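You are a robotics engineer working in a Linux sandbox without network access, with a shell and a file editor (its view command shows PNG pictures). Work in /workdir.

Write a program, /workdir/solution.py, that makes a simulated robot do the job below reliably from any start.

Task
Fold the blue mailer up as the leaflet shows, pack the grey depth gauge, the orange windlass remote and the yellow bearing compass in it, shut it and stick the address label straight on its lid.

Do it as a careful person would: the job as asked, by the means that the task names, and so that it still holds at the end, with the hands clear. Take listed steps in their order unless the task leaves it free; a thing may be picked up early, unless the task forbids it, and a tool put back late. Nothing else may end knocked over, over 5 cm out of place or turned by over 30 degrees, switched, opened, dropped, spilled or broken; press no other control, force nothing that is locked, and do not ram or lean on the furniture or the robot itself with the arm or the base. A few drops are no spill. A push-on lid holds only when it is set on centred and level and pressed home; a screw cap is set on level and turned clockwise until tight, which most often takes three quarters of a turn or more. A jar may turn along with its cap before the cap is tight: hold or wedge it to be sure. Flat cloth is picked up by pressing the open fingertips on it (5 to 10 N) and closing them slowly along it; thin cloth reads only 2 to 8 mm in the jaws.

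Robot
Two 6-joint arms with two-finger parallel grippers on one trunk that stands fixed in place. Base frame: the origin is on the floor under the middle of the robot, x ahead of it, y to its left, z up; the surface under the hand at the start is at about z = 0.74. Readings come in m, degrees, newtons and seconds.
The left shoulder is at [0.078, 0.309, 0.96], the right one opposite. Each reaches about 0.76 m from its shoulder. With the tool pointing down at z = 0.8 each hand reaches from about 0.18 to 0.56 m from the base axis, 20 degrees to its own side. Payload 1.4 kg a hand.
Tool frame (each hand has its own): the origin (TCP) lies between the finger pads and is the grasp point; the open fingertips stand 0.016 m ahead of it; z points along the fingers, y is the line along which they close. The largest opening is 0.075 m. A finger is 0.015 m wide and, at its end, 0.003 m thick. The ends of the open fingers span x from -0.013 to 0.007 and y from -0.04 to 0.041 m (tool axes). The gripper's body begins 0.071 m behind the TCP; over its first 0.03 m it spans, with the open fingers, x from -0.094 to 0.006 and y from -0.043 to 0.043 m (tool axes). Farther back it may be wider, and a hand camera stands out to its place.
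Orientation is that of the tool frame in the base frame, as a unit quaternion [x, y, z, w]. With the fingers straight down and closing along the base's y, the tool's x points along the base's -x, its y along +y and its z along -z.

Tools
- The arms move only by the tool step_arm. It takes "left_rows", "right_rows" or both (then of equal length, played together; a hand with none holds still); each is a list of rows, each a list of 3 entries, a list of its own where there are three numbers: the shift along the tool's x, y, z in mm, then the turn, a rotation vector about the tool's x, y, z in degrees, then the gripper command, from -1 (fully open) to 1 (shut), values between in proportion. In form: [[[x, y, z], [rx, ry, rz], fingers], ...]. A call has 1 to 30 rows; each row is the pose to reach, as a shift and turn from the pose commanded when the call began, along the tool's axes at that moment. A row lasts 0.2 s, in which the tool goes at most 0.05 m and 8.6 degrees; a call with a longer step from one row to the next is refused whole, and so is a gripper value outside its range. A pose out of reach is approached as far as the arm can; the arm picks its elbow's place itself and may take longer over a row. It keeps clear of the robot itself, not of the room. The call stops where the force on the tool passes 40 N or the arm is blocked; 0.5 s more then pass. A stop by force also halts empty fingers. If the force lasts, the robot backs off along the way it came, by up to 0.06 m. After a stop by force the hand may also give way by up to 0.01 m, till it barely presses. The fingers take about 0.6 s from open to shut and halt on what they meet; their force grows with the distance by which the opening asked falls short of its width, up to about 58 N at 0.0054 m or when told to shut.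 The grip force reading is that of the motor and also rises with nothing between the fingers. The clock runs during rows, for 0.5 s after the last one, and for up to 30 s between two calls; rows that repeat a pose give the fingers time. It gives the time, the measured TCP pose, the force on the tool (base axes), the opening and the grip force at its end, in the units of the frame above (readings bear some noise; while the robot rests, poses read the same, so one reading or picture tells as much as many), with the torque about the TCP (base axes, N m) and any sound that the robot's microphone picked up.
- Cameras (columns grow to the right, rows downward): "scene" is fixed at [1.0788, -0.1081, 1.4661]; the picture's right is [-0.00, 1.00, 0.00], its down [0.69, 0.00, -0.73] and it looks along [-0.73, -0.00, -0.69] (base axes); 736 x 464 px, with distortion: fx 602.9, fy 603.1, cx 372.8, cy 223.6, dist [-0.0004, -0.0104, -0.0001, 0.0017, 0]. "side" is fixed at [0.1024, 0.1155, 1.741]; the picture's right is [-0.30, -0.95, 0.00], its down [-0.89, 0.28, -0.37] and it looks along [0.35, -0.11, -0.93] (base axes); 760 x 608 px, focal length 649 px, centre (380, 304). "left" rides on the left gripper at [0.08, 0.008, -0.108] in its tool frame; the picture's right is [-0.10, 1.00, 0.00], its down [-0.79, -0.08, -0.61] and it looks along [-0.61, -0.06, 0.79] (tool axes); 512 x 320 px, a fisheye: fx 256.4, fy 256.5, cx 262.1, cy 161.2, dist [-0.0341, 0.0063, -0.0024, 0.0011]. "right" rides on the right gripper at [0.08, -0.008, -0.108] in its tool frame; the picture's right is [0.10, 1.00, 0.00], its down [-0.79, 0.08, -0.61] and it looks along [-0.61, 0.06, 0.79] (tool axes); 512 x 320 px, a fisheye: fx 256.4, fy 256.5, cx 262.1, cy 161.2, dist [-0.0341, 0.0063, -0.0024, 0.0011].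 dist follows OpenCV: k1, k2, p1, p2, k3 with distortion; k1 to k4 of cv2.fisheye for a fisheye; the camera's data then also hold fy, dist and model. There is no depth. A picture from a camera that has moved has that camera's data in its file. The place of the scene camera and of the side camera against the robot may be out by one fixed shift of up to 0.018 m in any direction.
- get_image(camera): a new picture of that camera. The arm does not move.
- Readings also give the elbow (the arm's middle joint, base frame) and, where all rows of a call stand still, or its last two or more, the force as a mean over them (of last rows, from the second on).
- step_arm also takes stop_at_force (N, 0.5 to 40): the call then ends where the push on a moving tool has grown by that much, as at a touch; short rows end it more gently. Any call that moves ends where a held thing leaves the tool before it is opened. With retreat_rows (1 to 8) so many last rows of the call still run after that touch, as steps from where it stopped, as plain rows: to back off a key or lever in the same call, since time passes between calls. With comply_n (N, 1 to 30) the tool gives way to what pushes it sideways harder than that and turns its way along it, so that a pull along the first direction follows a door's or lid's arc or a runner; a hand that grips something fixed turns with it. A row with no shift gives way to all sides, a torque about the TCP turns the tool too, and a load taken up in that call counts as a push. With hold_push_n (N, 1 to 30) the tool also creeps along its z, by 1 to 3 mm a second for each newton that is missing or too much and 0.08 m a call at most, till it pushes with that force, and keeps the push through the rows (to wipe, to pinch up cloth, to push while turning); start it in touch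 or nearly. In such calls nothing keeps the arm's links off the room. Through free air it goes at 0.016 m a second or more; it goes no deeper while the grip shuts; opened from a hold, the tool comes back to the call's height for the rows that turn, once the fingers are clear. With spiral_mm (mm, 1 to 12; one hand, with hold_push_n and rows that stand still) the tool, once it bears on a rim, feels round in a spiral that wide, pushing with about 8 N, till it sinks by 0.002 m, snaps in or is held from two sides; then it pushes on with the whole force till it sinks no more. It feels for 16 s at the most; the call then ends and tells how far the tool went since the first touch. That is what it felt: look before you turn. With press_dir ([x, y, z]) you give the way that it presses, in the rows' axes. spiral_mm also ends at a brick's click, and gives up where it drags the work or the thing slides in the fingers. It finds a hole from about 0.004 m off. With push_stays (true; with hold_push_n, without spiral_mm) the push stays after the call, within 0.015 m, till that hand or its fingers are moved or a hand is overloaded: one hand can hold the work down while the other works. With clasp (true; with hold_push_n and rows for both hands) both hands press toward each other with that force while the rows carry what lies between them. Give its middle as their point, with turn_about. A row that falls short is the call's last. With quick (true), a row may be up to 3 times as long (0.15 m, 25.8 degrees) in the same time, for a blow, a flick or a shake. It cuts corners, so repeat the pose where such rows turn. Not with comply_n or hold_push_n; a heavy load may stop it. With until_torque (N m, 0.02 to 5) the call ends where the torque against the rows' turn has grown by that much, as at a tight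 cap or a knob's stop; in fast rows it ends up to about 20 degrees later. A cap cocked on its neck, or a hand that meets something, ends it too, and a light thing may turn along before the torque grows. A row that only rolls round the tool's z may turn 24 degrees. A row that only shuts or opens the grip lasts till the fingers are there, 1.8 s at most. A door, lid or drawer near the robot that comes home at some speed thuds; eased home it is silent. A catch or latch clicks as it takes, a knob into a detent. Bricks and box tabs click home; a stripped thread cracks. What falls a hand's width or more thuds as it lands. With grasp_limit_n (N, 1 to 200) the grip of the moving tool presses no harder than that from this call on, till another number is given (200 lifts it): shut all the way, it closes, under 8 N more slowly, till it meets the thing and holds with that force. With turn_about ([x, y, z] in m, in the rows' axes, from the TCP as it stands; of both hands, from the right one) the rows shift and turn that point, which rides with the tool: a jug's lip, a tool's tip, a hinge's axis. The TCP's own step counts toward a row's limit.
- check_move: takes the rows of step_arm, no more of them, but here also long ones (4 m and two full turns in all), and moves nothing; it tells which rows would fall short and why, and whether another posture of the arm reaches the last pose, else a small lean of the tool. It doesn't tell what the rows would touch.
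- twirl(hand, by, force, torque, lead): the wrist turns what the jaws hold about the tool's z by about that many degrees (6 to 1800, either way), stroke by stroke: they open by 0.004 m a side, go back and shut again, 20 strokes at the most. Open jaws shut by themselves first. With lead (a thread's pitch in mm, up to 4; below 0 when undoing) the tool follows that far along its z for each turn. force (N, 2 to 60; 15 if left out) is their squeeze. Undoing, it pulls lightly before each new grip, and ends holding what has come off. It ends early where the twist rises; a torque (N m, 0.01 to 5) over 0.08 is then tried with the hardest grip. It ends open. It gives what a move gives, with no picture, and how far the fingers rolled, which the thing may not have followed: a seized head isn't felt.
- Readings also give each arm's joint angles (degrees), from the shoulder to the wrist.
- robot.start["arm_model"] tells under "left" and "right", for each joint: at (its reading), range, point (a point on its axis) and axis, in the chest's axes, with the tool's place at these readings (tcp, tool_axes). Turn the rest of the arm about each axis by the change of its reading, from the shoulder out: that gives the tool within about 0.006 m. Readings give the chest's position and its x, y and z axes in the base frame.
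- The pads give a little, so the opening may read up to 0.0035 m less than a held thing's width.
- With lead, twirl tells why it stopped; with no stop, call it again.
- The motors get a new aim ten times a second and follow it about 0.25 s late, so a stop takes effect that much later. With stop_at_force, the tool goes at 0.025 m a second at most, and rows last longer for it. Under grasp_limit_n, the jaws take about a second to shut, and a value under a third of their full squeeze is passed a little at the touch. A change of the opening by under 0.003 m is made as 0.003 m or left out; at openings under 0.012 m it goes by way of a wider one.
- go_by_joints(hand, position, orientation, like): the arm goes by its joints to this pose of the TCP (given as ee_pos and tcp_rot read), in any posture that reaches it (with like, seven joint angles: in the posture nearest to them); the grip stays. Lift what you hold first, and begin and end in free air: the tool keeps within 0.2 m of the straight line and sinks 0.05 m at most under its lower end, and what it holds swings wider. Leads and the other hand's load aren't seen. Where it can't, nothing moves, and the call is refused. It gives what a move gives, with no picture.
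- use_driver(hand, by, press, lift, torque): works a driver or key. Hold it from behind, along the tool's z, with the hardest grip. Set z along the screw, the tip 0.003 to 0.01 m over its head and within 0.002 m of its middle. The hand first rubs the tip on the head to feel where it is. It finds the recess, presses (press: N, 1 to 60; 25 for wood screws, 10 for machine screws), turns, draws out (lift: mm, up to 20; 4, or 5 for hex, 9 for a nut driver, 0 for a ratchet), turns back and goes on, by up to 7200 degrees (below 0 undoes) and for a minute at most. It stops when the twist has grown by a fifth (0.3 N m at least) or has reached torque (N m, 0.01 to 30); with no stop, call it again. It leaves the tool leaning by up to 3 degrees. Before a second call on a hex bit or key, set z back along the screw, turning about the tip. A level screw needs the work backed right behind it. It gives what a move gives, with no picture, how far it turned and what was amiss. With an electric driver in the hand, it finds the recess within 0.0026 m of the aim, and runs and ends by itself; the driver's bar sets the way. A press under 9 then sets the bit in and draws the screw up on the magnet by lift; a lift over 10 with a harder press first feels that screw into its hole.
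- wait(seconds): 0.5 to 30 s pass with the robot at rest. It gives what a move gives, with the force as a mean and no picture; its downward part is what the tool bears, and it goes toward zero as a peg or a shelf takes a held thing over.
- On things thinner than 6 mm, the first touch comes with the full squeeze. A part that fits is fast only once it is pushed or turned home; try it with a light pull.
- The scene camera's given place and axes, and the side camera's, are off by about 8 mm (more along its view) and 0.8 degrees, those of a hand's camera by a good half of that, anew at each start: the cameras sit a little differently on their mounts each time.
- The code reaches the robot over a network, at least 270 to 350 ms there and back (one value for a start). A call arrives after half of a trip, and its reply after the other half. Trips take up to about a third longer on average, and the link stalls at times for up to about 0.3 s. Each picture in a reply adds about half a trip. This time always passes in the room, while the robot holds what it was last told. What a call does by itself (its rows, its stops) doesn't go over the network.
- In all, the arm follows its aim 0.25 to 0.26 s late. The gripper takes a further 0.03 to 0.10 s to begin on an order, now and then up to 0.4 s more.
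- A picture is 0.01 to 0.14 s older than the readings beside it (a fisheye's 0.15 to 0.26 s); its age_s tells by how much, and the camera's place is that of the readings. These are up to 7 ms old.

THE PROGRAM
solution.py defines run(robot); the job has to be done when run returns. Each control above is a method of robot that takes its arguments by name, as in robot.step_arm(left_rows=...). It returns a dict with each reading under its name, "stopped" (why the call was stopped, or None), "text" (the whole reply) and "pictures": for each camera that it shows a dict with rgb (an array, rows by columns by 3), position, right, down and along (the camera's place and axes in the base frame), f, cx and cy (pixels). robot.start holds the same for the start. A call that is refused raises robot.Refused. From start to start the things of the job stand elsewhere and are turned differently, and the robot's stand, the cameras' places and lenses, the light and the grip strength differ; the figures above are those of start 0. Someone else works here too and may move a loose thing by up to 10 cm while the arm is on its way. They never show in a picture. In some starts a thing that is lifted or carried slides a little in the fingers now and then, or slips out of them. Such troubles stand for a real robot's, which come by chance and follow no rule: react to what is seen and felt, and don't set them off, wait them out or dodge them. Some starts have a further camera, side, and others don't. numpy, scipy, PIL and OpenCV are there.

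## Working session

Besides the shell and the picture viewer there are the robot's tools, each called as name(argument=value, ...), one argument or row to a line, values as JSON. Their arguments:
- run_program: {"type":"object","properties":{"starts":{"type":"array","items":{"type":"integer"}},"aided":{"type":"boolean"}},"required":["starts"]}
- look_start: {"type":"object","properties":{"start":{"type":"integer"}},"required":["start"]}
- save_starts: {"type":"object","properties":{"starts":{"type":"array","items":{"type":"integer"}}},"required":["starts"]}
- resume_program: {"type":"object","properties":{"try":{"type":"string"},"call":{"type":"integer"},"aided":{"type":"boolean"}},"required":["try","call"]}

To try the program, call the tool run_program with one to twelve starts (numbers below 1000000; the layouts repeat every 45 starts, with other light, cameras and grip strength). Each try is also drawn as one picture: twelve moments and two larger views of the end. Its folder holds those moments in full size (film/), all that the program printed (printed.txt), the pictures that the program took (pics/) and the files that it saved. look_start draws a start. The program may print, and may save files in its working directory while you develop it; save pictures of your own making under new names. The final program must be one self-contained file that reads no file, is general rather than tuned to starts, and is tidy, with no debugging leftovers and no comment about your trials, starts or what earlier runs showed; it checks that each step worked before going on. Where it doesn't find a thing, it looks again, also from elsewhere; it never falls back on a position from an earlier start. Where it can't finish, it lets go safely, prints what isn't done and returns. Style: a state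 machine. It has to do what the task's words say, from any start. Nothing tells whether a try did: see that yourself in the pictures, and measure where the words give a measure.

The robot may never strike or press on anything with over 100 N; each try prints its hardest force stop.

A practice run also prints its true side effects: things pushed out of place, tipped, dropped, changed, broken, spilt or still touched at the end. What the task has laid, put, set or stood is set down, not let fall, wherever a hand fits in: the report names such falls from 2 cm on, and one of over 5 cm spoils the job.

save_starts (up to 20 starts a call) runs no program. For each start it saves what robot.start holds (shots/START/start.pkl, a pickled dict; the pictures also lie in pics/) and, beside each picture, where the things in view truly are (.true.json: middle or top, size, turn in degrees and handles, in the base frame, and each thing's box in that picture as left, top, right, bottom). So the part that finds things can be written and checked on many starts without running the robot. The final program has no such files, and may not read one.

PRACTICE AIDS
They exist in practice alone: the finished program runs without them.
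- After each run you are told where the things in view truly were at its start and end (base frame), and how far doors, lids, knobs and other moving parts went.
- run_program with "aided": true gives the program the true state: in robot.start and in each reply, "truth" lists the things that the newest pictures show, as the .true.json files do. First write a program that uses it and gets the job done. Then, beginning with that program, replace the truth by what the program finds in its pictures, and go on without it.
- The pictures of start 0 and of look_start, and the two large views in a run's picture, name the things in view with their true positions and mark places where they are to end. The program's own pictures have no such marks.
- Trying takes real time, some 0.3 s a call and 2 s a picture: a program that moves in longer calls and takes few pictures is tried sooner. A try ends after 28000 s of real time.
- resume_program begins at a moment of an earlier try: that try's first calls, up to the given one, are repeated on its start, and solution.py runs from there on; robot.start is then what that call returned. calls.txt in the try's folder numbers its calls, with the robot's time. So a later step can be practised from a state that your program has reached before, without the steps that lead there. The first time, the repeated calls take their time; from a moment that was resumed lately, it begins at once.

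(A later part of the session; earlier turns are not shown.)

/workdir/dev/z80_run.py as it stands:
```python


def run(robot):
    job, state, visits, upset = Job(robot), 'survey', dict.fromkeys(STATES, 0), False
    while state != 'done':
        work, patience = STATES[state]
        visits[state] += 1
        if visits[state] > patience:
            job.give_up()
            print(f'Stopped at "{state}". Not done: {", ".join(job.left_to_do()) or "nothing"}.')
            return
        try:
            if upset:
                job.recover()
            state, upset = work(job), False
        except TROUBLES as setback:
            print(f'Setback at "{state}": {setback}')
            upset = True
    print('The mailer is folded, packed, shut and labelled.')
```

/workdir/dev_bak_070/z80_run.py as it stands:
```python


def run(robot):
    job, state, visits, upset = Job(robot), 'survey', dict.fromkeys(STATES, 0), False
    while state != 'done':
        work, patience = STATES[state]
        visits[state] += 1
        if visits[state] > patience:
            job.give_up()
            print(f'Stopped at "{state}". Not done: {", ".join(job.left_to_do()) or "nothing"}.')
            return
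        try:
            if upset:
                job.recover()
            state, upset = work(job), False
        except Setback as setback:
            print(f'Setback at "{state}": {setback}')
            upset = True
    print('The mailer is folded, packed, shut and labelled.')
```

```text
truly, parts that move: blue mailer back wall turns from 90 (shut) to 0 (open) degrees: -0 at the start, -0.2 to 91.1 on the way, 91.1 at the end; blue mailer right back ear turns from 90 (shut) to 0 (open) degrees: 0 at the start, 0 to 149.1 on the way, 89.6 at the end; blue mailer right outer wall turns from 90 (shut) to 0 (open) degrees: 0 at the start, -0.1 to 90.4 on the way, 89.7 at the end; blue mailer lid turns from 90 (shut) to 0 (open) degrees: -0 at the start, -3 to 91.1 on the way, 91.1 at the end; blue mailer right lid wing turns from 90 (shut) to 0 (open) degrees: 0 at the start, -1 to 156.5 on the way, 92.8 at the end; blue mailer right wall top turns from 90 (shut) to 0 (open) degrees: 0 at the start, -0.1 to 99.6 on the way, 80.7 at the end; blue mailer left back ear turns from 90 (shut) to 0 (open) degrees: 0 at the start, 0 to 153 on the way, 89.6 at the end; blue mailer front wall turns from 90 (shut) to 0 (open) degrees: 0 at the start, 0 to 148 on the way, 89.2 at the end
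The mailer is folded, packed, shut and labelled.

start 134: the program ran to its end; ended at 2173 s after 932 calls; force stops 0; side effects: none; picture: runs/082_start134/film.png
truly, at the start (base frame, m): blue mailer middle [0.46, 0.018, 0.741], turned -122.0 degrees; grey depth gauge middle [0.682, 0.341, 0.758], turned -93.0 degrees; blue mailer inside top [0.463, 0.016, 0.743], turned -122.0 degrees; orange windlass remote middle [0.592, 0.341, 0.758], turned -86.0 degrees; yellow bearing compass middle [0.507, 0.342, 0.758], turned -90.0 degrees; address label middle [0.598, -0.306, 0.815], turned -117.0 degrees; blue mailer right inner wall middle [0.349, -0.161, 0.741], turned to 0.0 degrees (shut 90.0, open 0.0); blue mailer right wall top middle [0.368, -0.13, 0.741], turned to 0.0 degrees (shut 90.0, open 0.0); blue mailer right back ear middle [0.472, -0.14, 0.741], turned to 0.0 degrees (shut 90.0, open 0.0); blue mailer right outer wall middle [0.388, -0.099, 0.741], turned to 0.0 degrees (shut 90.0, open 0.0); label feeder middle [0.631, -0.323, 0.777], turned -117.0 degrees; blue mailer right lid wing middle [0.559, -0.181, 0.741], turned to 0.0 degrees (shut 90.0, open 0.0); blue mailer right front ear middle [0.313, -0.041, 0.741], turned to -0.0 degrees (shut 90.0, open 0.0)
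truly, at the end (base frame, m): blue mailer middle [0.383, 0.015, 0.741], turned -100.0 degrees; grey depth gauge middle [0.402, 0.068, 0.752], turned 171.0 degrees; blue mailer inside top [0.387, 0.014, 0.743], turned -100.0 degrees; orange windlass remote middle [0.39, 0.007, 0.752], turned 175.0 degrees; yellow bearing compass middle [0.384, -0.042, 0.752], turned -144.0 degrees; address label middle [0.376, -0.008, 0.808], turned -101.0 degrees; blue mailer left wall top middle [0.4, 0.114, 0.809], turned to 82.6 degrees (shut 90.0, open 0.0); blue mailer left front ear middle [0.366, 0.119, 0.774], turned to 89.5 degrees (shut 90.0, open 0.0); blue mailer left outer wall middle [0.401, 0.117, 0.775], turned to 89.6 degrees (shut 90.0, open 0.0); blue mailer left inner wall middle [0.399, 0.11, 0.776], turned to 96.8 degrees (shut 90.0, open 0.0); blue mailer left lid wing middle [0.399, 0.106, 0.781], turned to 89.1 degrees (shut 90.0, open 0.0); blue mailer right wall top middle [0.366, -0.084, 0.809], turned to 80.4 degrees (shut 90.0, open 0.0); blue mailer left back ear middle [0.433, 0.108, 0.773], turned to 89.6 degrees (shut 90.0, open 0.0); blue mailer right outer wall middle [0.366, -0.087, 0.775], turned to 89.7 degrees (shut 90.0, open 0.0); blue mailer right front ear middle [0.332, -0.078, 0.774], turned to 89.6 degrees (shut 90.0, open 0.0); blue mailer right inner wall middle [0.367, -0.08, 0.777], turned to 98.9 degrees (shut 90.0, open 0.0)
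truly, parts that move: blue mailer right inner wall turns from 90 (shut) to 0 (open) degrees: 0 at the start, 0 to 107 on the way, 98.9 at the end; blue mailer right wall top turns from 90 (shut) to 0 (open) degrees: 0 at the start, -0.7 to 99.5 on the way, 80.4 at the end; blue mailer right back ear turns from 90 (shut) to 0 (open) degrees: 0 at the start, 0 to 148.4 on the way, 89.6 at the end; blue mailer right outer wall turns from 90 (shut) to 0 (open) degrees: 0 at the start, 0 to 90.4 on the way, 89.7 at the end; blue mailer right lid wing turns from 90 (shut) to 0 (open) degrees: 0 at the start, -1.7 to 155.1 on the way, 92.3 at the end; blue mailer right front ear turns from 90 (shut) to 0 (open) degrees: -0 at the start, -12.4 to 147 on the way, 89.6 at the end; blue mailer front wall turns from 90 (shut) to 0 (open) degrees: 0 at the start, 0 to 146 on the way, 89.2 at the end; blue mailer left front ear turns from 90 (shut) to 0 (open) degrees: -0 at the start, -26.6 to 146.2 on the way, 89.5 at the end
The mailer is folded, packed, shut and labelled.

start 135: the program ran to its end; ended at 3127 s after 1558 calls; force stops 3, the hardest at 40 N; side effects: none; picture: runs/082_start135/film.png
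truly, at the start (base frame, m): blue mailer middle [0.36, -0.149, 0.741], turned -104.0 degrees; grey depth gauge middle [0.573, 0.156, 0.758], turned -101.0 degrees; blue mailer inside top [0.364, -0.15, 0.743], turned -104.0 degrees; orange windlass remote middle [0.484, 0.169, 0.758], turned -94.0 degrees; yellow bearing compass middle [0.4, 0.181, 0.758], turned -98.0 degrees; address label middle [0.46, -0.393, 0.815], turned -123.0 degrees; blue mailer right outer wall middle [0.327, -0.282, 0.741], turned to 0.0 degrees (shut 90.0, open 0.0); blue mailer front wall middle [0.268, -0.126, 0.741], turned to 0.0 degrees (shut 90.0, open 0.0); blue mailer back wall middle [0.452, -0.172, 0.741], turned to -0.0 degrees (shut 90.0, open 0.0); blue mailer right front ear middle [0.238, -0.25, 0.741], turned to -0.0 degrees (shut 90.0, open 0.0); blue mailer right wall top middle [0.318, -0.318, 0.741], turned to 0.0 degrees (shut 90.0, open 0.0); blue mailer right back ear middle [0.42, -0.295, 0.741], turned to 0.0 degrees (shut 90.0, open 0.0); blue mailer right inner wall middle [0.309, -0.353, 0.741], turned to 0.0 degrees (shut 90.0, open 0.0); blue mailer left outer wall middle [0.393, -0.016, 0.741], turned to 0.0 degrees (shut 90.0, open 0.0); blue mailer left front ear middle [0.299, -0.003, 0.741], turned to -0.0 degrees (shut 90.0, open 0.0); blue mailer left back ear middle [0.481, -0.048, 0.741], turned to 0.0 degrees (shut 90.0, open 0.0)
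truly, at the end (base frame, m): blue mailer middle [0.383, -0.133, 0.742], turned -124.0 degrees; grey depth gauge middle [0.573, 0.156, 0.758], turned -101.0 degrees; blue mailer inside top [0.387, -0.135, 0.743], turned -124.0 degrees; orange windlass remote middle [0.484, 0.169, 0.758], turned -94.0 degrees; yellow bearing compass middle [0.4, 0.181, 0.758], turned -98.0 degrees; address label middle [0.46, -0.393, 0.815], turned -123.0 degrees; blue mailer front wall middle [0.33, -0.097, 0.775], turned to 84.7 degrees (shut 90.0, open 0.0); blue mailer left inner wall middle [0.448, -0.037, 0.813], turned to 74.2 degrees (shut 90.0, open 0.0); blue mailer right front ear middle [0.296, -0.197, 0.776], turned to 86.3 degrees (shut 90.0, open 0.0); blue mailer left front ear middle [0.409, -0.028, 0.776], turned to 87.5 degrees (shut 90.0, open 0.0); blue mailer right lid wing middle [0.449, -0.317, 0.826], turned to 0.0 degrees (shut 90.0, open 0.0); blue mailer right inner wall middle [0.268, -0.307, 0.752], turned to 18.5 degrees (shut 90.0, open 0.0); blue mailer right back ear middle [0.381, -0.253, 0.784], turned to 87.9 degrees (shut 90.0, open 0.0); blue mailer left wall top middle [0.464, -0.012, 0.797], turned to 32.6 degrees (shut 90.0, open 0.0); blue mailer left outer wall middle [0.452, -0.029, 0.768], turned to 50.8 degrees (shut 90.0, open 0.0); blue mailer right wall top middle [0.287, -0.278, 0.742], turned to 0.0 degrees (shut 90.0, open 0.0)
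truly, parts that move: blue mailer right outer wall turns from 90 (shut) to 0 (open) degrees: 0 at the start, -0.1 to 0.6 on the way, 0.1 at the end; blue mailer front wall turns from 90 (shut) to 0 (open) degrees: 0 at the start, 0 to 142.3 on the way, 84.7 at the end; blue mailer back wall turns from 90 (shut) to 0 (open) degrees: -0 at the start, -0 to 92.2 on the way, 45.3 at the end; blue mailer right front ear turns from 90 (shut) to 0 (open) degrees: -0 at the start, -16.3 to 146.1 on the way, 86.3 at the end; blue mailer right wall top turns from 90 (shut) to 0 (open) degrees: 0 at the start, -0.4 to 3.2 on the way, 0 at the end; blue mailer right back ear turns from 90 (shut) to 0 (open) degrees: 0 at the start, 0 to 147.1 on the way, 87.9 at the end; blue mailer right inner wall turns from 90 (shut) to 0 (open) degrees: 0 at the start, -0.1 to 39.3 on the way, 18.5 at the end; blue mailer left outer wall turns from 90 (shut) to 0 (open) degrees: 0 at the start, 0 to 90.8 on the way, 50.8 at the end
Setback at "lock the walls": stopped in row 2 (left hand): the force on the tool passed its limit at 40 N (the readings are from after the stop); the commanded pose is now the measured one
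Setback at "lock the walls": stopped in row 1 (left hand): the force on the tool passed its limit at 40 N (the readings are from after the stop); the commanded pose is now the measured one
Setback at "lock the walls": stopped in row 2 (left hand): the force on the tool passed its limit at 40 N (the readings are from after the stop); the commanded pose is now the measured one
Setback at "lock the walls": stopped in row 3 (left hand): the arm was blocked; the commanded pose is now the measured one
Stopped at "lock the walls". Not done: fold the mailer up, pack the grey depth gauge, pack the orange windlass remote, pack the yellow bearing compass, shut the lid, stick the label on.
```

```bash
cd /workdir; ls runs | tail -15; wc -l dev/p*.py dev/z80_run.py solution.py; for s in 125 126 129 135; do echo "== $s"; cat runs/082_start$s/printed.txt | tail -40; done
```

```text
079_start118
080_start118
081_start118
082_start124
082_start125
082_start126
082_start127
082_start128
082_start129
082_start130
082_start131
082_start132
082_start133
082_start134
082_start135
   196 dev/p10_base.py
    60 dev/p15_body.py
    82 dev/p20_model.py
    99 dev/p25_view.py
   229 dev/p30_fit.py
   231 dev/p40_arm.py
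   154 dev/p42_room.py
   109 dev/p44_things.py
   123 dev/p45_eyes.py
   272 dev/p50_work.py
   310 dev/p55_flap.py
   116 dev/p56_lid.py
    71 dev/p57_pack.py
    64 dev/p58_label.py
   470 dev/p60_hands.py
   556 dev/p70_job.py
    18 dev/pk.py
     5 dev/prof.py
    19 dev/z80_run.py
  3161 solution.py
  6345 total
== 125
Setback at "fetch an item": the orange windlass remote is not where it was
The label is not on the lid.
Setback at "peel the label": the label is not to be seen
Setback at "peel the label": the label is not to be seen
Setback at "peel the label": the label is not to be seen
Setback at "peel the label": the label is not to be seen
Stopped at "peel the label". Not done: stick the label on.
== 126
Setback at "lift the back": the fingers hold nothing
Setback at "lift the back": the fingers hold nothing
Setback at "lift the back": the fingers hold nothing
Setback at "fetch an item": there is no room for the hands
Setback at "fetch an item": there is no room for the hands
Setback at "fetch an item": there is no room for the hands
Setback at "fetch an item": there is no room for the hands
Setback at "fetch an item": there is no room for the hands
Setback at "fetch an item": there is no room for the hands
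Setback at "fetch an item": there is no room for the hands
Setback at "fetch an item": there is no room for the hands
Setback at "fetch an item": there is no room for the hands
Setback at "fetch an item": there is no room for the hands
Setback at "fetch an item": there is no room for the hands
Setback at "fetch an item": there is no room for the hands
Setback at "fetch an item": there is no room for the hands
Setback at "fetch an item": there is no room for the hands
Setback at "fetch an item": there is no room for the hands
Setback at "fetch an item": there is no room for the hands
Setback at "fetch an item": there is no room for the hands
Setback at "fetch an item": there is no room for the hands
Setback at "fetch an item": there is no room for the hands
Setback at "fetch an item": there is no room for the hands
Setback at "fetch an item": there is no room for the hands
Setback at "fetch an item": there is no room for the hands
Setback at "fetch an item": there is no room for the hands
Stopped at "fetch an item". Not done: pack the grey depth gauge, shut the lid, stick the label on.
== 129
Setback at "fold the front": stopped in row 8 (right hand): the force on the tool passed its limit at 40 N (the readings are from after the stop); the commanded pose is now the measured one
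Setback at "lay the item": stopped in row 6 (left hand): the held thing left the tool; the commanded pose is now the measured one
The yellow bearing compass has slipped out of the fingers.
Setback at "fetch an item": the yellow bearing compass is not to be seen
Setback at "fetch an item": the yellow bearing compass is not to be seen
Setback at "fetch an item": the arm fell short of a pose
Setback at "fetch an item": there is no room for the hands
Setback at "fetch an item": there is no room for the hands
Setback at "fetch an item": there is no room for the hands
Setback at "fetch an item": there is no room for the hands
Setback at "fetch an item": there is no room for the hands
Setback at "fetch an item": there is no room for the hands
Setback at "fetch an item": there is no room for the hands
Setback at "fetch an item": there is no room for the hands
Setback at "fetch an item": there is no room for the hands
Setback at "fetch an item": there is no room for the hands
Setback at "fetch an item": there is no room for the hands
Setback at "fetch an item": there is no room for the hands
Setback at "fetch an item": there is no room for the hands
Setback at "fetch an item": there is no room for the hands
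Setback at "fetch an item": there is no room for the hands
Setback at "fetch an item": there is no room for the hands
Setback at "fetch an item": there is no room for the hands
Setback at "fetch an item": there is no room for the hands
Setback at "fetch an item": the yellow bearing compass is not to be seen
Setback at "fetch an item": there is no room for the hands
Setback at "fetch an item": there is no room for the hands
Setback at "fetch an item": there is no room for the hands
Setback at "fetch an item": there is no room for the hands
Stopped at "fetch an item". Not done: pack the yellow bearing compass, shut the lid, stick the label on.
== 135
Setback at "lock the walls": stopped in row 2 (left hand): the force on the tool passed its limit at 40 N (the readings are from after the stop); the commanded pose is now the measured one
Setback at "lock the walls": stopped in row 1 (left hand): the force on the tool passed its limit at 40 N (the readings are from after the stop); the commanded pose is now the measured one
Setback at "lock the walls": stopped in row 2 (left hand): the force on the tool passed its limit at 40 N (the readings are from after the stop); the commanded pose is now the measured one
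Setback at "lock the walls": stopped in row 3 (left hand): the arm was blocked; the commanded pose is now the measured one
Stopped at "lock the walls". Not done: fold the mailer up, pack the grey depth gauge, pack the orange windlass remote, pack the yellow bearing compass, shut the lid, stick the label on.
```

```bash
cd /workdir/dev; cat p70_job.py
```

```text
# ---------------------------------------------------------------- the job

RAKING = {0.03: [EITHER, (-8, 8), (-8, 8), (-50, 50)], 0.0: [EITHER, (-90, 90), (-58, 58), (-45, 45)]}  # by opening
LAYING = [(-12, 12), (-180, 180)]
LABELLING = [(-0.028, 0.028), (-100, 100), (0, 40), EITHER, EITHER, (8, 40)]


class Job(Hands):
    """The states of the job. Each either finds its work done or does one step of it, and names the next state."""

    def __init__(self, robot):
        super().__init__(robot)
        self.places = {}   # of the board, the leaflet, the label and the items that are not packed
        self.packed, self.labelled, self.front_top = [], False, 148
        self.item = None   # the item that is being packed
        self.put_off = []  # the items that were left for later, because they were hard to get at
        self.grip = None   # the tool's pose in the frame of what it carries
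        self.taken = None  # the manoeuvre with which that was picked up
        self.tries = collections.Counter()  # by panel, so that a fold that has failed is tried in another way

    def note(self, name, place):
        """Keeps a thing's place, and the hands away from it."""
        self.places[name] = place
        if name == 'board':
            foot = on_table(spot_of(place) - (0, 0, 180 * round(yaw_of(place) / 180)))
            self.places[name] = shift(0, 0, BOARD_TOP - TABLE) @ foot
            self.room.add(name, foot, (*BOARD.half, BOARD_TOP - TABLE))
            self.room.add('basket', foot @ shift(0.07, 0.25, 0), (0.23, 0.15, 0.068))
        elif name == 'leaflet':
            self.room.add(name, place @ shift(-0.003, 0, 0) @ LEAFLET_BOX, (0.1, 0.23, 0.16))
        elif name == 'label':
            self.room.add('feeder', on_table(spot_of(place @ shift(FEEDER[0], 0, 0))), (0.06, 0.06, FEEDER_TOP - TABLE))
            self.room.add(name, place, (*LABEL.half, 0.001))
        else:
            self.room.add(name, place, (*ITEMS[name].half, ITEMS[name].height))

    def over_mailer(self, place, beyond=0.0):
        return depth_inside('floor', carry(inverse(self.mailer.place), place[:3, 3])) > -beyond

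    def ground_at(self, place):
        """The level and the shades of what an item would lie on there."""
        if (abs(carry(inverse(self.places['board']), place[:3, 3])[:2]) < BOARD.half).all():
            return BOARD_TOP, ('green',)
        if self.over_mailer(place):
            return TABLE + CARD, ('blue',)
        return TABLE, GROUND

    def sight(self, name, views):
        """Looks for a thing where it was, then round about, then everywhere; tells whether the views show it."""
        shape, level = {'board': (BOARD, BOARD_TOP), 'label': (LABEL, FEEDER_TOP)}.get(name) or (ITEMS[name], BOARD_TOP)

        def guesses():
            if name in self.places:
                yield self.places[name].copy()
            for known in [name] + ['board'] * (name in ITEMS):
                if known in self.places:
                    x, y = self.places[known][:2, 3]
                    yield search(views, shape, level, region=(x - 0.16, x + 0.16, y - 0.14, y + 0.14))[0]
            yield search(views, shape, level)[0]

        for place in guesses():
            other = ('dark', 'wood') if name == 'label' else None
            if name in ITEMS:
                place[2, 3], other = self.ground_at(place)
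            place, match = refine(views, shape, place, (0.01, 0.01, 10), self.random, card=self.mailer.frames(), other=other)
            if name == 'label' and self.over_mailer(place, 0.03):
                continue
            if match > (0.33 if name == self.item and self.over_mailer(place) and self.over_mailer(self.places[name]) else 0.42):
                self.note(name, place)
                return True
        return False

    def seek_out(self, name, hand, point=None):
        """Looks for a thing from near where it was, and if need be from other places."""
        point = self.places[name][:3, 3] if point is None else point
        for wander in (0, 0.04, 0.1, 0.2):
            view = self.behold(hand, point + wander * unit(self.random.normal(size=3) * (1, 1, 0)))
            if self.sight(name, [view] + (self.eyes.views(*self.eyes.fixed) if wander else [])):
                return
        raise Setback(f'the {name} is not to be seen')

    def approach(self, name, errand):
        """Takes a hand to the start of its errand at a loose thing, looks at that again, and gives the manoeuvre."""
        first, before = errand()['hover'][0], self.places[name]
        self.travel(errand.hand, first.pose, first.told)
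        seen = self.sight(name, self.eyes.views(errand.hand, 'scene'))
        if not seen:
            self.seek_out(name, errand.hand)
        way, angle = apart(before, self.places[name])
        if way > 0.012 or angle > 10:
            raise Setback(f'the {name} is not where it was')
        if not seen:
            self.travel(errand.hand, first.pose, first.told)
        self.room.remove(name)
        steps = errand()
        self.motion.move(errand.hand, steps['hover'])
        self.motion.settle([errand.hand])
        return steps

    def check_grip(self, shape, views, doubt, sag=np.eye(4)):
        """Looks how a thing lies in the fingers, in which it may have slid; tells whether the views show it there."""
        expected = self.arms[self.carrier].pose @ inverse(self.grip) @ sag
        place, match = refine(views, shape, expected, doubt, self.random)
        way, angle = apart(expected, place)
        if match > 0.42 and (way > 0.004 or angle > 3):
            self.grip = inverse(place) @ expected @ self.grip
        return match > 0.3

    def left_to_do(self):
        done = {'fold the mailer up': len(self.locked) == 2} | {f'pack the {name}': name in self.packed for name in ITEMS}
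        done |= {'shut the lid': self.mailer is not None and self.mailer.folds['lid'] > 84, 'stick the label on': self.labelled}
        return [step for step in done if not done[step]]

    def give_up(self):
        """Puts back what a hand carries, and takes both hands away."""
        with contextlib.suppress(*TROUBLES):
            if self.carrier:
                hand, steps, self.carrier = self.carrier, self.taken, None
                self.travel(hand, steps['lift'][-1].pose, 0)
                self.motion.move(hand, steps['lift'][::-1] + steps['shut'] + 2 * steps['enter'] + steps['hover'], speed=0.012, slips=3)
        with contextlib.suppress(*TROUBLES):
            self.cramped = 1
            self.recover()

    def survey(self):
        self.find_blank()
        self.calibrate()
        return 'find the things'

    def find_things(self):
        middle, fixed = self.mailer.place[:3, 3], self.eyes.views(*self.eyes.fixed)
        ahead = [self.behold(hand, middle + (0.33, 0.1 * s, 0), unit(2 * X - Z), 0.1) for hand, s in SIDE.items()]
        aside = {hand: middle + (0.17, 0.31 * s, 0) for hand, s in SIDE.items()}
        views = self.look(ahead + [self.behold(hand, aside[hand], radius=0.1) for hand in SIDE] + fixed).views
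        self.room.edge = near_edge(views, middle[0] - 0.06)
        leaflet, score = search(views[:4], LEAFLET, TABLE, 0.003, 2, yaws=(-14, 15),
                                region=(middle[0] + 0.22, middle[0] + 0.55, middle[1] - 0.45, middle[1] + 0.45))
        if score > 0.45:
            self.note('leaflet', leaflet)
        for name in ('board', 'label', *ITEMS):
            hand = 'right' if name == 'label' else 'left'
            if not self.sight(name, views):
                self.seek_out(name, hand, self.places['board'][:3, 3] if name in ITEMS else aside[hand])
        self.wish = vector(0.385, min(self.places['board'][1, 3] - 0.34, -0.06), 5)
        return 'crease the flaps'

    def crease_flaps(self):
        """Creases the inner walls, so that a finger fits under them, and stands the back ears up."""
        folds = self.mailer.folds
        inners = [side + ' inner' for side in SIDE if folds[side + ' inner'] < 9]
        ears = sorted((side + ' back ear' for side in ('right', 'left') if folds[side + ' back ear'] < 76), key=lambda name: -folds[name])
        for name in inners:
            if not ears or (folds[ears[0]] < 6 and self.choose(self.pinching(name, (-0.012, 0.012)))[0] > TIGHT):
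                self.pinch(name, (-0.012, 0.012))
                return 'crease the flaps'
        if not ears:
            return 'lift the back'
        if folds[ears[0]] < 6:
            self.pinch(max(ears, key=lambda name: min(self.choose(self.pinching(name, (0.075, 0.104)))[0], ROOMY)), (0.075, 0.104))
        else:
            self.push_over(ears[0], (0.075, 0.104), 148, 15)
        return 'crease the flaps'

    def hoisting(self, tops, end=None):
        return [option for top in tops for side in ('right', 'left')
                for option in self.cranking(side + ' back ear', 'back', [top], BACK_EAR_GRIP, [side], end)]

    def lift_back(self):
        """Creases the back wall, which lifts the lid off the table."""
        back = self.mailer.folds['back']
        if back > 41:
            return 'fold the front'
        self.crank_over('back', self.hoisting([90, 84] if back > 18 else [90, 84, 58]), dict.fromkeys(['back'] + self.handles(), 3))
        return 'lift the back'

    def fold_front(self):
        front = self.mailer.folds['front']
        if front > 85.5:
            return 'fold the ears'
        if front < 17:
            self.pinch('front', (-0.085, 0.085))
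        else:
            self.front_top = min(self.front_top + (88 - front) / 0.6, 156) if front > 70 else 148
            self.push_over('front', (-0.085, 0.085), self.front_top, 21)
        return 'fold the front'

    def askew_ears(self):
        """The free ears that do not stand square. One that leans out would jam its side wall as that rises."""
        sides = [side for side in self.free_hands('right') if self.mailer.folds[side + ' outer'] < 30]
        ears = [side + part for part in (' front ear', ' back ear') for side in sides]
        return [name for name in ears if abs(self.mailer.folds[name] - 90) > (7.5 if self.tries[name] < 2 else 18)]

    def fold_ears(self):
        for name in self.askew_ears()[:1]:
            self.tries[name] += 1
            along, top = (-0.112, -0.085) if 'front' in name else (0.085, 0.112), 147 if self.mailer.folds[name] < 90 else 86
            options = self.cranking(name, name, [top], [along, (0.02, 0.045), (-130, 130), EITHER], hands_for(name), 85)
            self.crank_over(name, options, {name: 3}, 25)
        return 'fold the ears' if self.askew_ears() else 'lock the walls'

    def hoist_back(self):
        """One hand raises the back wall by its ear and holds it, so that the other can roll the far side wall in."""
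        if not self.hoist:
            top = 89.5 - 0.4 * self.mailer.folds['lid']
            options = [[hoist, self.raising(side, {'back': 90}), self.rolling(side, {'back': 90, side + ' outer': 45})]
                       for hoist, in self.hoisting([top], top) for side in [OTHER[hoist.hand]]]
            options.sort(key=lambda option: -self.mailer.folds[option[1].hand + ' outer'] // 25)
            worker, steps = self.begin(options, self.bearing_down(), {'back': 3} | dict.fromkeys(self.handles(), 5))
            if self.askew_ears():
                self.let_go()
                return 'fold the ears'
            self.grasp(worker.hand, steps, 200)
            self.unsure = {'back': (30, 90)}
            self.motion.move(worker.hand, steps['work'])
            self.hoist, self.unsure = Hoist(worker.hand, steps), {}
        self.mailer = self.mailer.folded({'back': 88})
        self.motion.move(self.hoist.hand, [self.hoist.hold] * 2, speed=0.006)
        self.let_go()
        self.look(self.eyes.views(OTHER[self.hoist.hand], 'scene'), doubts={'back': 3, 'lid': 3})
        lack = 88.5 - self.mailer.folds['back']
        if lack < 4:
            return 'lock the walls'
        if self.hoist.extra > 12:
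            self.cramped = 1
            raise Setback('the back wall does not come upright')
        self.hoist.further(self.mailer, min(lack, 10))
        return 'hoist the back'

    def lock_walls(self):
        if self.locked:
            self.wish = vector(0.37, min(self.places['board'][1, 3] - 0.23, 0), 0)
        if len(self.locked) == 2:
            return 'fetch an item'
        if self.askew_ears():
            return 'fold the ears'
        if not self.locked and not self.hoist:
            return 'hoist the back'
        side = OTHER[self.locked[0] if self.locked else self.hoist.hand]
        parts = wall_parts(side)
        outer, top, inner = (self.mailer.folds[name] for name in parts)
        if outer > 82 and top + inner > 165:
            self.seat_side(side)
        elif outer > 30:
            self.roll_side(side)
        elif inner < 42 and self.tries[parts[0]] % 3 < 2:
            self.raise_side(side)
            if self.mailer.folds[parts[0]] < 30:
                self.tries[parts[0]] += 1
                self.measure(self.free_hands(side), dict.fromkeys(ears_of(side), (65, 100)))
        else:
            self.tries[parts[0]] += 1
            self.crank_over(parts[0], self.cranking(parts[2], parts[0], (86, 72), INNER_GRIP, [side]), {parts[2]: 3}, 25)
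        return 'lock the walls'

    def laying(self, grip, cant, spin):
        shape = ITEMS[self.item]
        slot = self.mailer.place @ shift(*SLOTS[self.item], CARD) @ frame(turn(Z, spin if shape.turns == 1 else 90 + 90 * sign(spin)))
        return lay(self.mailer, shape, slot, grip, cant)

    def grips(self, askew, lean):
        """The bounds of the numbers for taking the item."""
        shape = ITEMS[self.item]
        along, askew = (0.4 * shape.half[0], askew) if shape.turns > 1 else (0, 180)
        return [(-along, along), (-lean, lean), EITHER, (-askew, askew), (-8, 8)]

    def taking(self, place, *p):
        return take(self.mailer, ITEMS[self.item], place, item_grip(*p[:3]), *p[3:])

    def easy_grips(self, askew):
        return [EITHER] + self.grips(askew, 0)[2:]

    def taking_easily(self, place, share, flip, *p):
        """Takes the item with one of the grips with which it is easily laid in."""
        along, lean = (-0.015 * share * sign(flip), 7 * share - 35) if ITEMS[self.item].turns > 1 else (0, share - 42)
        return self.taking(place, along, lean, flip, *p)

    def rake_item(self, least, detour):
        """Pushes or pulls the item to where it can be taken with the least margin, if need be after a further push of
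        up to detour sideways; tells whether there was a way to."""
        name, shape = self.item, ITEMS[self.item]

        def afterwards(heading, length, aside, *grip):
            stops = [self.places[name] @ frame(position=turned(turn(Z, heading), vector(on * length, off * aside, 0)))
                     for on, off in ((0.5, 0), (1, 0), (1, 0.5), (1, 1))]
            steps = self.taking_easily(stops[-1], *grip)
            for stop in stops:
                steps.margins.append(self.room.gaps(moved_balls(stop, item_balls(shape) + (0, 0, 0.009, 0))).min(-1) / 0.004)
                if self.ground_at(self.places[name])[0] == BOARD_TOP:
                    steps.margins.append((BOARD.half - abs(carry(inverse(self.places['board']), stop[..., :3, 3])[..., :2])).min(-1) / 0.03)
            steps.liking = steps.liking - 2 * (length + abs(aside))
            return steps

        def raking(*p):
            return rake(self.mailer, shape, self.places[name], *p)

        ways = [(0.015, 0.16), (-detour, detour)]
        ends = [(self.plan(Errand('left', functools.partial(afterwards, heading), ways + self.easy_grips(12))), heading)
                for heading in range(0, 360, 90 if shape.turns > 1 else 45)]
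        errands = [Errand('left', functools.partial(raking, heading, end.numbers[0], opening), bounds)
                   for end, heading in sorted(ends, key=lambda pair: -pair[0].margin) if end.margin > least
                   for opening, bounds in RAKING.items()]
        worker = errands and self.roomiest(errands, self.parked('right'), 0.45)
        if not errands or worker.margin < 0.1:
            return False
        steps = self.approach(name, worker)
        self.motion.move('left', steps['enter'], speed=0.005)
        self.motion.follow({'left': steps['work']}, 0.005, speed=0.005)
        self.motion.move('left', steps['leave'], speed=0.006)
        self.note(name, steps['work'][-1].pose @ inverse(steps['enter'][-1].pose) @ self.places[name])
        return True

    def fetch_item(self):
        """Takes the next item. One that is hard to get at waits for the others, and is then raked to a better place."""
        if self.carrier:
            return 'lay the item'
        waiting = [name for name in ITEMS if name not in self.packed]
        if not waiting:
            return 'fold the lid flaps'
        for name in waiting:
            self.note(name, self.places[name])
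        name = self.item = min(waiting, key=lambda name: (not self.over_mailer(self.places[name]), self.put_off.count(name)))
        self.park('right')
        self.seek_out(name, 'left')
        shape, place = ITEMS[name], self.places[name]
        self.room.remove(name)
        if self.over_mailer(place):
            self.packed.append(name)
            self.item = None
            return 'fetch an item'

        def packing(*p):
            return fetching(self.taking(self.places[name], *p[:5]), self.laying(item_grip(*p[:3]), *p[5:]))

        margin = self.choose(either(SIDE, functools.partial(self.taking_easily, place), self.easy_grips(18)))[0]
        if margin < 0.55 and self.choose(either(SIDE, packing, self.grips(20, 42) + LAYING))[0] < 0.55:
            turns = self.put_off.count(name) + 3 * (len(waiting) == 1)
            least = 0.35 if turns < 3 else np.clip(margin + 0.3, 0.05, 0.35)
            if any(self.rake_item(least, detour) for detour in (0, 0.16)[:turns]):
                return 'fetch an item'
            self.put_off.append(name)
            if turns < 3:
                return 'fetch an item'
        worker = self.prepare(either(SIDE, packing, self.grips(28, 45) + LAYING))[0]
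        self.park(OTHER[worker.hand])
        steps = self.approach(name, worker)
        self.grasp(worker.hand, steps, 25, 2 * shape.half[1] - 0.008)
        self.carrier, self.taken, self.grip = worker.hand, steps, item_grip(*worker.numbers[:3])
        self.motion.move(worker.hand, steps['lift'], speed=0.015)
        return 'lay the item'

    def lay_item(self):
        name, hand = self.item, self.carrier
        if not hand:
            return 'fetch an item'
        shape = ITEMS[name]
        if self.arms[hand].opening < 2 * shape.half[1] - 0.008:
            print(f'The {name} has slipped out of the fingers.')
            self.carrier = None
            return 'fetch an item'
        self.park(OTHER[hand])
        worker = self.plan(Errand(hand, lambda *p: self.laying(self.grip, *p), LAYING), self.posture(OTHER[hand]))
        self.arrive(worker, held=moved_balls(inverse(self.grip), item_balls(shape)))
        self.check_grip(shape, [self.eyes.last[hand]], (0.025, 0.001, 1))
        steps = worker()
        self.motion.move(hand, steps['hover'] + steps['lower'][:-1], speed=0.012)
        aside = self.feel_for_floor(hand, steps, np.sign(SLOTS[name][1]) * self.mailer.place[:3, 1])
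        laid = aside @ steps['land'][-1].pose @ inverse(self.grip)
        self.carrier, self.places[name] = None, shift(0, 0, CARD) @ on_table(spot_of(laid))
        self.motion.move(hand, [step.moved(aside) for step in steps['leave']], speed=0.012, slips=3)
        return 'fetch an item'

    def feel_for_floor(self, hand, steps, sideways):
        """Sets an item down, a little to one side if it or a finger lands on its neighbour; gives that shift."""
        arm, above = self.arms[hand], []
        for way in (0, 0.0045, -0.0045, 0.009, -0.009):
            aside = shift(*way * sideways)
            above = above[-1:] + [steps['lower'][-1].moved(aside)]
            self.motion.move(hand, above, speed=0.008)
            self.motion.move(hand, [step.moved(aside) for step in steps['land']], speed=0.004)
            short = carry(arm.pose, (0, 0, TIP))[2] - carry(arm.meant, (0, 0, TIP))[2]
            if short < 0.008:
                break
        if short > 0.03:
            raise Setback(f'the {self.item} does not go in')
        return aside

    def fold_lid_flaps(self):
        folds = self.mailer.folds
        for name in ('right wing', 'left wing'):
            if folds[name] < 35:
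                options = self.cranking(name, name, (110, 98), [(0.15, 0.235), (0.015, 0.048), (-100, 100), EITHER], [name.split()[0]], gap=0.018)
                self.crank_over(name, options, {name: 3, 'lid': 3})
                return 'fold the lid flaps'
            if folds[name] < 83:
                self.squeeze_over(name, 158)
                return 'fold the lid flaps'
        if folds['tuck'] > 36:
            return 'shut the lid'
        options = self.cranking('tuck', 'tuck', (90, 80), [(-0.08, 0.08), (0.012, 0.05), (-110, 110), EITHER], SIDE, gap=0.018)
        self.crank_over('tuck', options, {'tuck': 3, 'lid': 3})
        return 'fold the lid flaps'

    def labelling(self):
        def build(across, askew, pitch, flip, about, slope):
            shut = self.mailer.folded({'lid': 90, 'tuck': 90})
            steps = fetching(peel(shut, self.places['label'], across, askew, pitch, flip),
                             apply_label(shut, label_held(across, askew, pitch, flip), about, slope))
            steps.liking = steps.liking - (pitch / 50) ** 2 - (askew / 150) ** 2
            return steps

        self.room.remove('label')
        return Errand('right', build, LABELLING)

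    def shut_lid(self):
        """One hand stands behind the mailer while the other one shuts it."""
        lid, tuck = self.mailer.folds['lid'], self.mailer.folds['tuck']
        if lid > 84 and tuck > 80:
            return 'clear away' if self.labelled else 'peel the label'
        if lid > 62:
            return 'open the lid' if lid + tuck < 165 else 'press the lid'

        def backing(worker):
            states, along = self.states_of(worker), worker.numbers[0]
            return [Errand(OTHER[worker.hand], lambda *p: backstop(states(), *p), [(along - 0.012, along + 0.012)] + ANY_LEAN)]

        higher, hands = 3 * min(self.tries['lid'], 2), self.free_hands(list(SIDE)[self.tries['lid'] % 2])
        options = either(hands, lambda *p: shut(self.mailer, higher, *p), [(-0.03, 0.03), (0.022, 0.04), (-15, 20), (-40, 40), EITHER])
        worker, steps = self.begin([option + [self.labelling()] for option in options], backing, {'tuck': 2, 'lid': 3})
        hand, self.unsure = worker.hand, {'lid': (0, 92), 'tuck': (40, 110)}
        self.tries['lid'] += 1
        self.motion.move(hand, steps['enter'], speed=0.012, grasp_limit_n=200)
        self.motion.move(hand, steps['tip'], speed=0.008)
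        self.mailer = steps['tip'][-1].card
        self.motion.follow({hand: steps['lead']}, 0.003, speed=0.005, slips=3)
        self.mailer = self.mailer.folded({'lid': 88, 'tuck': 92})
        self.motion.move(hand, steps['press'], speed=0.006, rate=3, slips=3)
        self.motion.wait(10)
        self.motion.move(hand, steps['leave'], speed=0.01)
        self.let_go()
        self.check_lid()
        return 'shut the lid'

    def check_lid(self):
        """Looks at the mailer's front from both sides, where a tuck that has missed its place would stand out."""
        front = carry(self.mailer.place, (-0.07, 0, 0.05))
        views = [self.behold(hand, front, turned(self.mailer.place, unit(-SIDE[hand] * Y - 0.8 * Z))) for hand in SIDE]
        fitted = self.look(views, 0.005, 2).views
        guesses = [self.mailer.folded({'lid': lid, 'tuck': tuck}) for lid in range(50, 91, 4) for tuck in (45, 55, 65, 176 - 0.95 * lid)]
        self.mailer = guesses[coverage(fitted, guesses).argmax()]
        self.look(views, doubts={'lid': 4, 'tuck': 5 * (self.mailer.folds['tuck'] < 70)})
        self.unsure = {}

    def press_lid(self):
        worker, steps = self.begin(either(SIDE, lambda *p: press_home(self.mailer, *p), [(-0.04, 0.04)] + ANY_LEAN), doubts={'lid': 3})
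        self.unsure = {'lid': (50, 92)}
        self.motion.move(worker.hand, steps['press'], speed=0.006)
        self.motion.wait(10)
        self.motion.move(worker.hand, steps['leave'], speed=0.01)
        self.check_lid()
        return 'shut the lid'

    def open_lid(self):
        """Lifts a lid that has come down with its tuck outside, unless it rises far enough by itself."""
        self.motion.wait(20)
        self.check_lid()
        if not 62 < self.mailer.folds['lid'] < 165 - self.mailer.folds['tuck']:
            return 'shut the lid'
        options = self.cranking('tuck', 'lid', [40], [(-0.08, 0.08), (0.012, 0.05), (-130, 130), EITHER], SIDE, 40, 0.018)
        worker, steps = self.begin(options, doubts={'lid': 3, 'tuck': 3})
        self.grasp(worker.hand, steps)
        self.unsure = {'lid': (30, 92)}
        self.motion.move(worker.hand, steps['work'] + steps['leave'], speed=0.01, slips=3)
        self.verify(worker.hand, {'lid': 40})
        return 'shut the lid'

    def peel_label(self):
        if self.carrier:
            return 'lay the label'
        self.park('left')
        self.seek_out('label', 'right')
        worker = self.prepare([[self.labelling()]])[0]
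        steps = self.approach('label', worker)
        self.motion.move('right', steps['enter'], speed=0.01)
        self.motion.settle(['right'])
        for limit in (25, 200):
            with contextlib.suppress(Setback):
                self.motion.move('right', steps['shut'], grasp_limit_n=limit)
        self.carrier, self.taken, self.grip = 'right', steps, label_held(*worker.numbers[:4])
        self.motion.move('right', steps['lift'], speed=0.006)
        return 'lay the label'

    def lay_label(self):
        if not self.carrier:
            return 'press the label'
        self.park('left')
        worker = self.plan(Errand('right', lambda *p: apply_label(self.mailer, self.grip, *p), LABELLING[4:]), self.posture('left'))
        self.travel('right', shift(0, 0, 0.02) @ worker()['hover'][0].pose, 0, moved_balls(inverse(self.grip), LABEL_BALLS))
        sag = label_point(LABEL_DROOP)
        label = self.arms['right'].pose @ inverse(self.grip) @ sag
        views = self.look([self.behold('left', label[:3, 3], -label[:3, 2], 0.04), self.eyes.view('scene')]).views
        if not self.check_grip(LABEL, views, (0.012, 0.02, 25), sag) and self.sight('label', self.eyes.views(*self.eyes.fixed)):
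            print('The label is still on the feeder.')
            self.carrier = None
            return 'peel the label'
        steps = worker()
        self.motion.move('right', steps['hover'])
        self.motion.settle(['right'])
        self.motion.move('right', steps['lower'], speed=0.006)
        self.carrier = None
        self.motion.move('right', [step for step in steps['leave'] for _ in range(2)], speed=0.006, slips=3)
        return 'press the label'

    def press_label(self):
        self.park('left')
        spot = self.mailer.place @ shift(*LABEL_SPOT)
        views = self.look([self.behold('right', spot[:3, 3]), self.eyes.view('scene')]).views
        place, match = refine(views, LABEL, self.mailer.place @ shift(*LABEL_SPOT), (0.02, 0.02, 15), self.random, other=('blue',))
        if match < 0.42:
            print('The label is not on the lid.')
            return 'peel the label'
        on_lid = inverse(self.mailer.place) @ place
        worker, steps = self.begin(either(('right', 'left'), lambda *p: dab(self.mailer, self.mailer.place @ on_lid, *p), [EITHER, (-30, 30)]))
        self.motion.move(worker.hand, steps['work'] + steps['leave'], speed=0.012)
        self.labelled = True
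        self.check_lid()
        return 'shut the lid'

    def clear_away(self):
        for hand in SIDE:
            self.park(hand)
        return 'done'


# state: (what it does, how often it may be entered)
STATES = {
    'survey': (Job.survey, 4),
    'find the things': (Job.find_things, 4),
    'crease the flaps': (Job.crease_flaps, 18),
    'lift the back': (Job.lift_back, 8),
    'fold the front': (Job.fold_front, 14),
    'fold the ears': (Job.fold_ears, 14),
    'hoist the back': (Job.hoist_back, 12),
    'lock the walls': (Job.lock_walls, 24),
    'fetch an item': (Job.fetch_item, 34),
    'lay the item': (Job.lay_item, 12),
    'fold the lid flaps': (Job.fold_lid_flaps, 14),
    'shut the lid': (Job.shut_lid, 18),
    'press the lid': (Job.press_lid, 3),
    'open the lid': (Job.open_lid, 7),
    'peel the label': (Job.peel_label, 5),
    'lay the label': (Job.lay_label, 4),
    'press the label': (Job.press_label, 4),
    'clear away': (Job.clear_away, 3),
}
```

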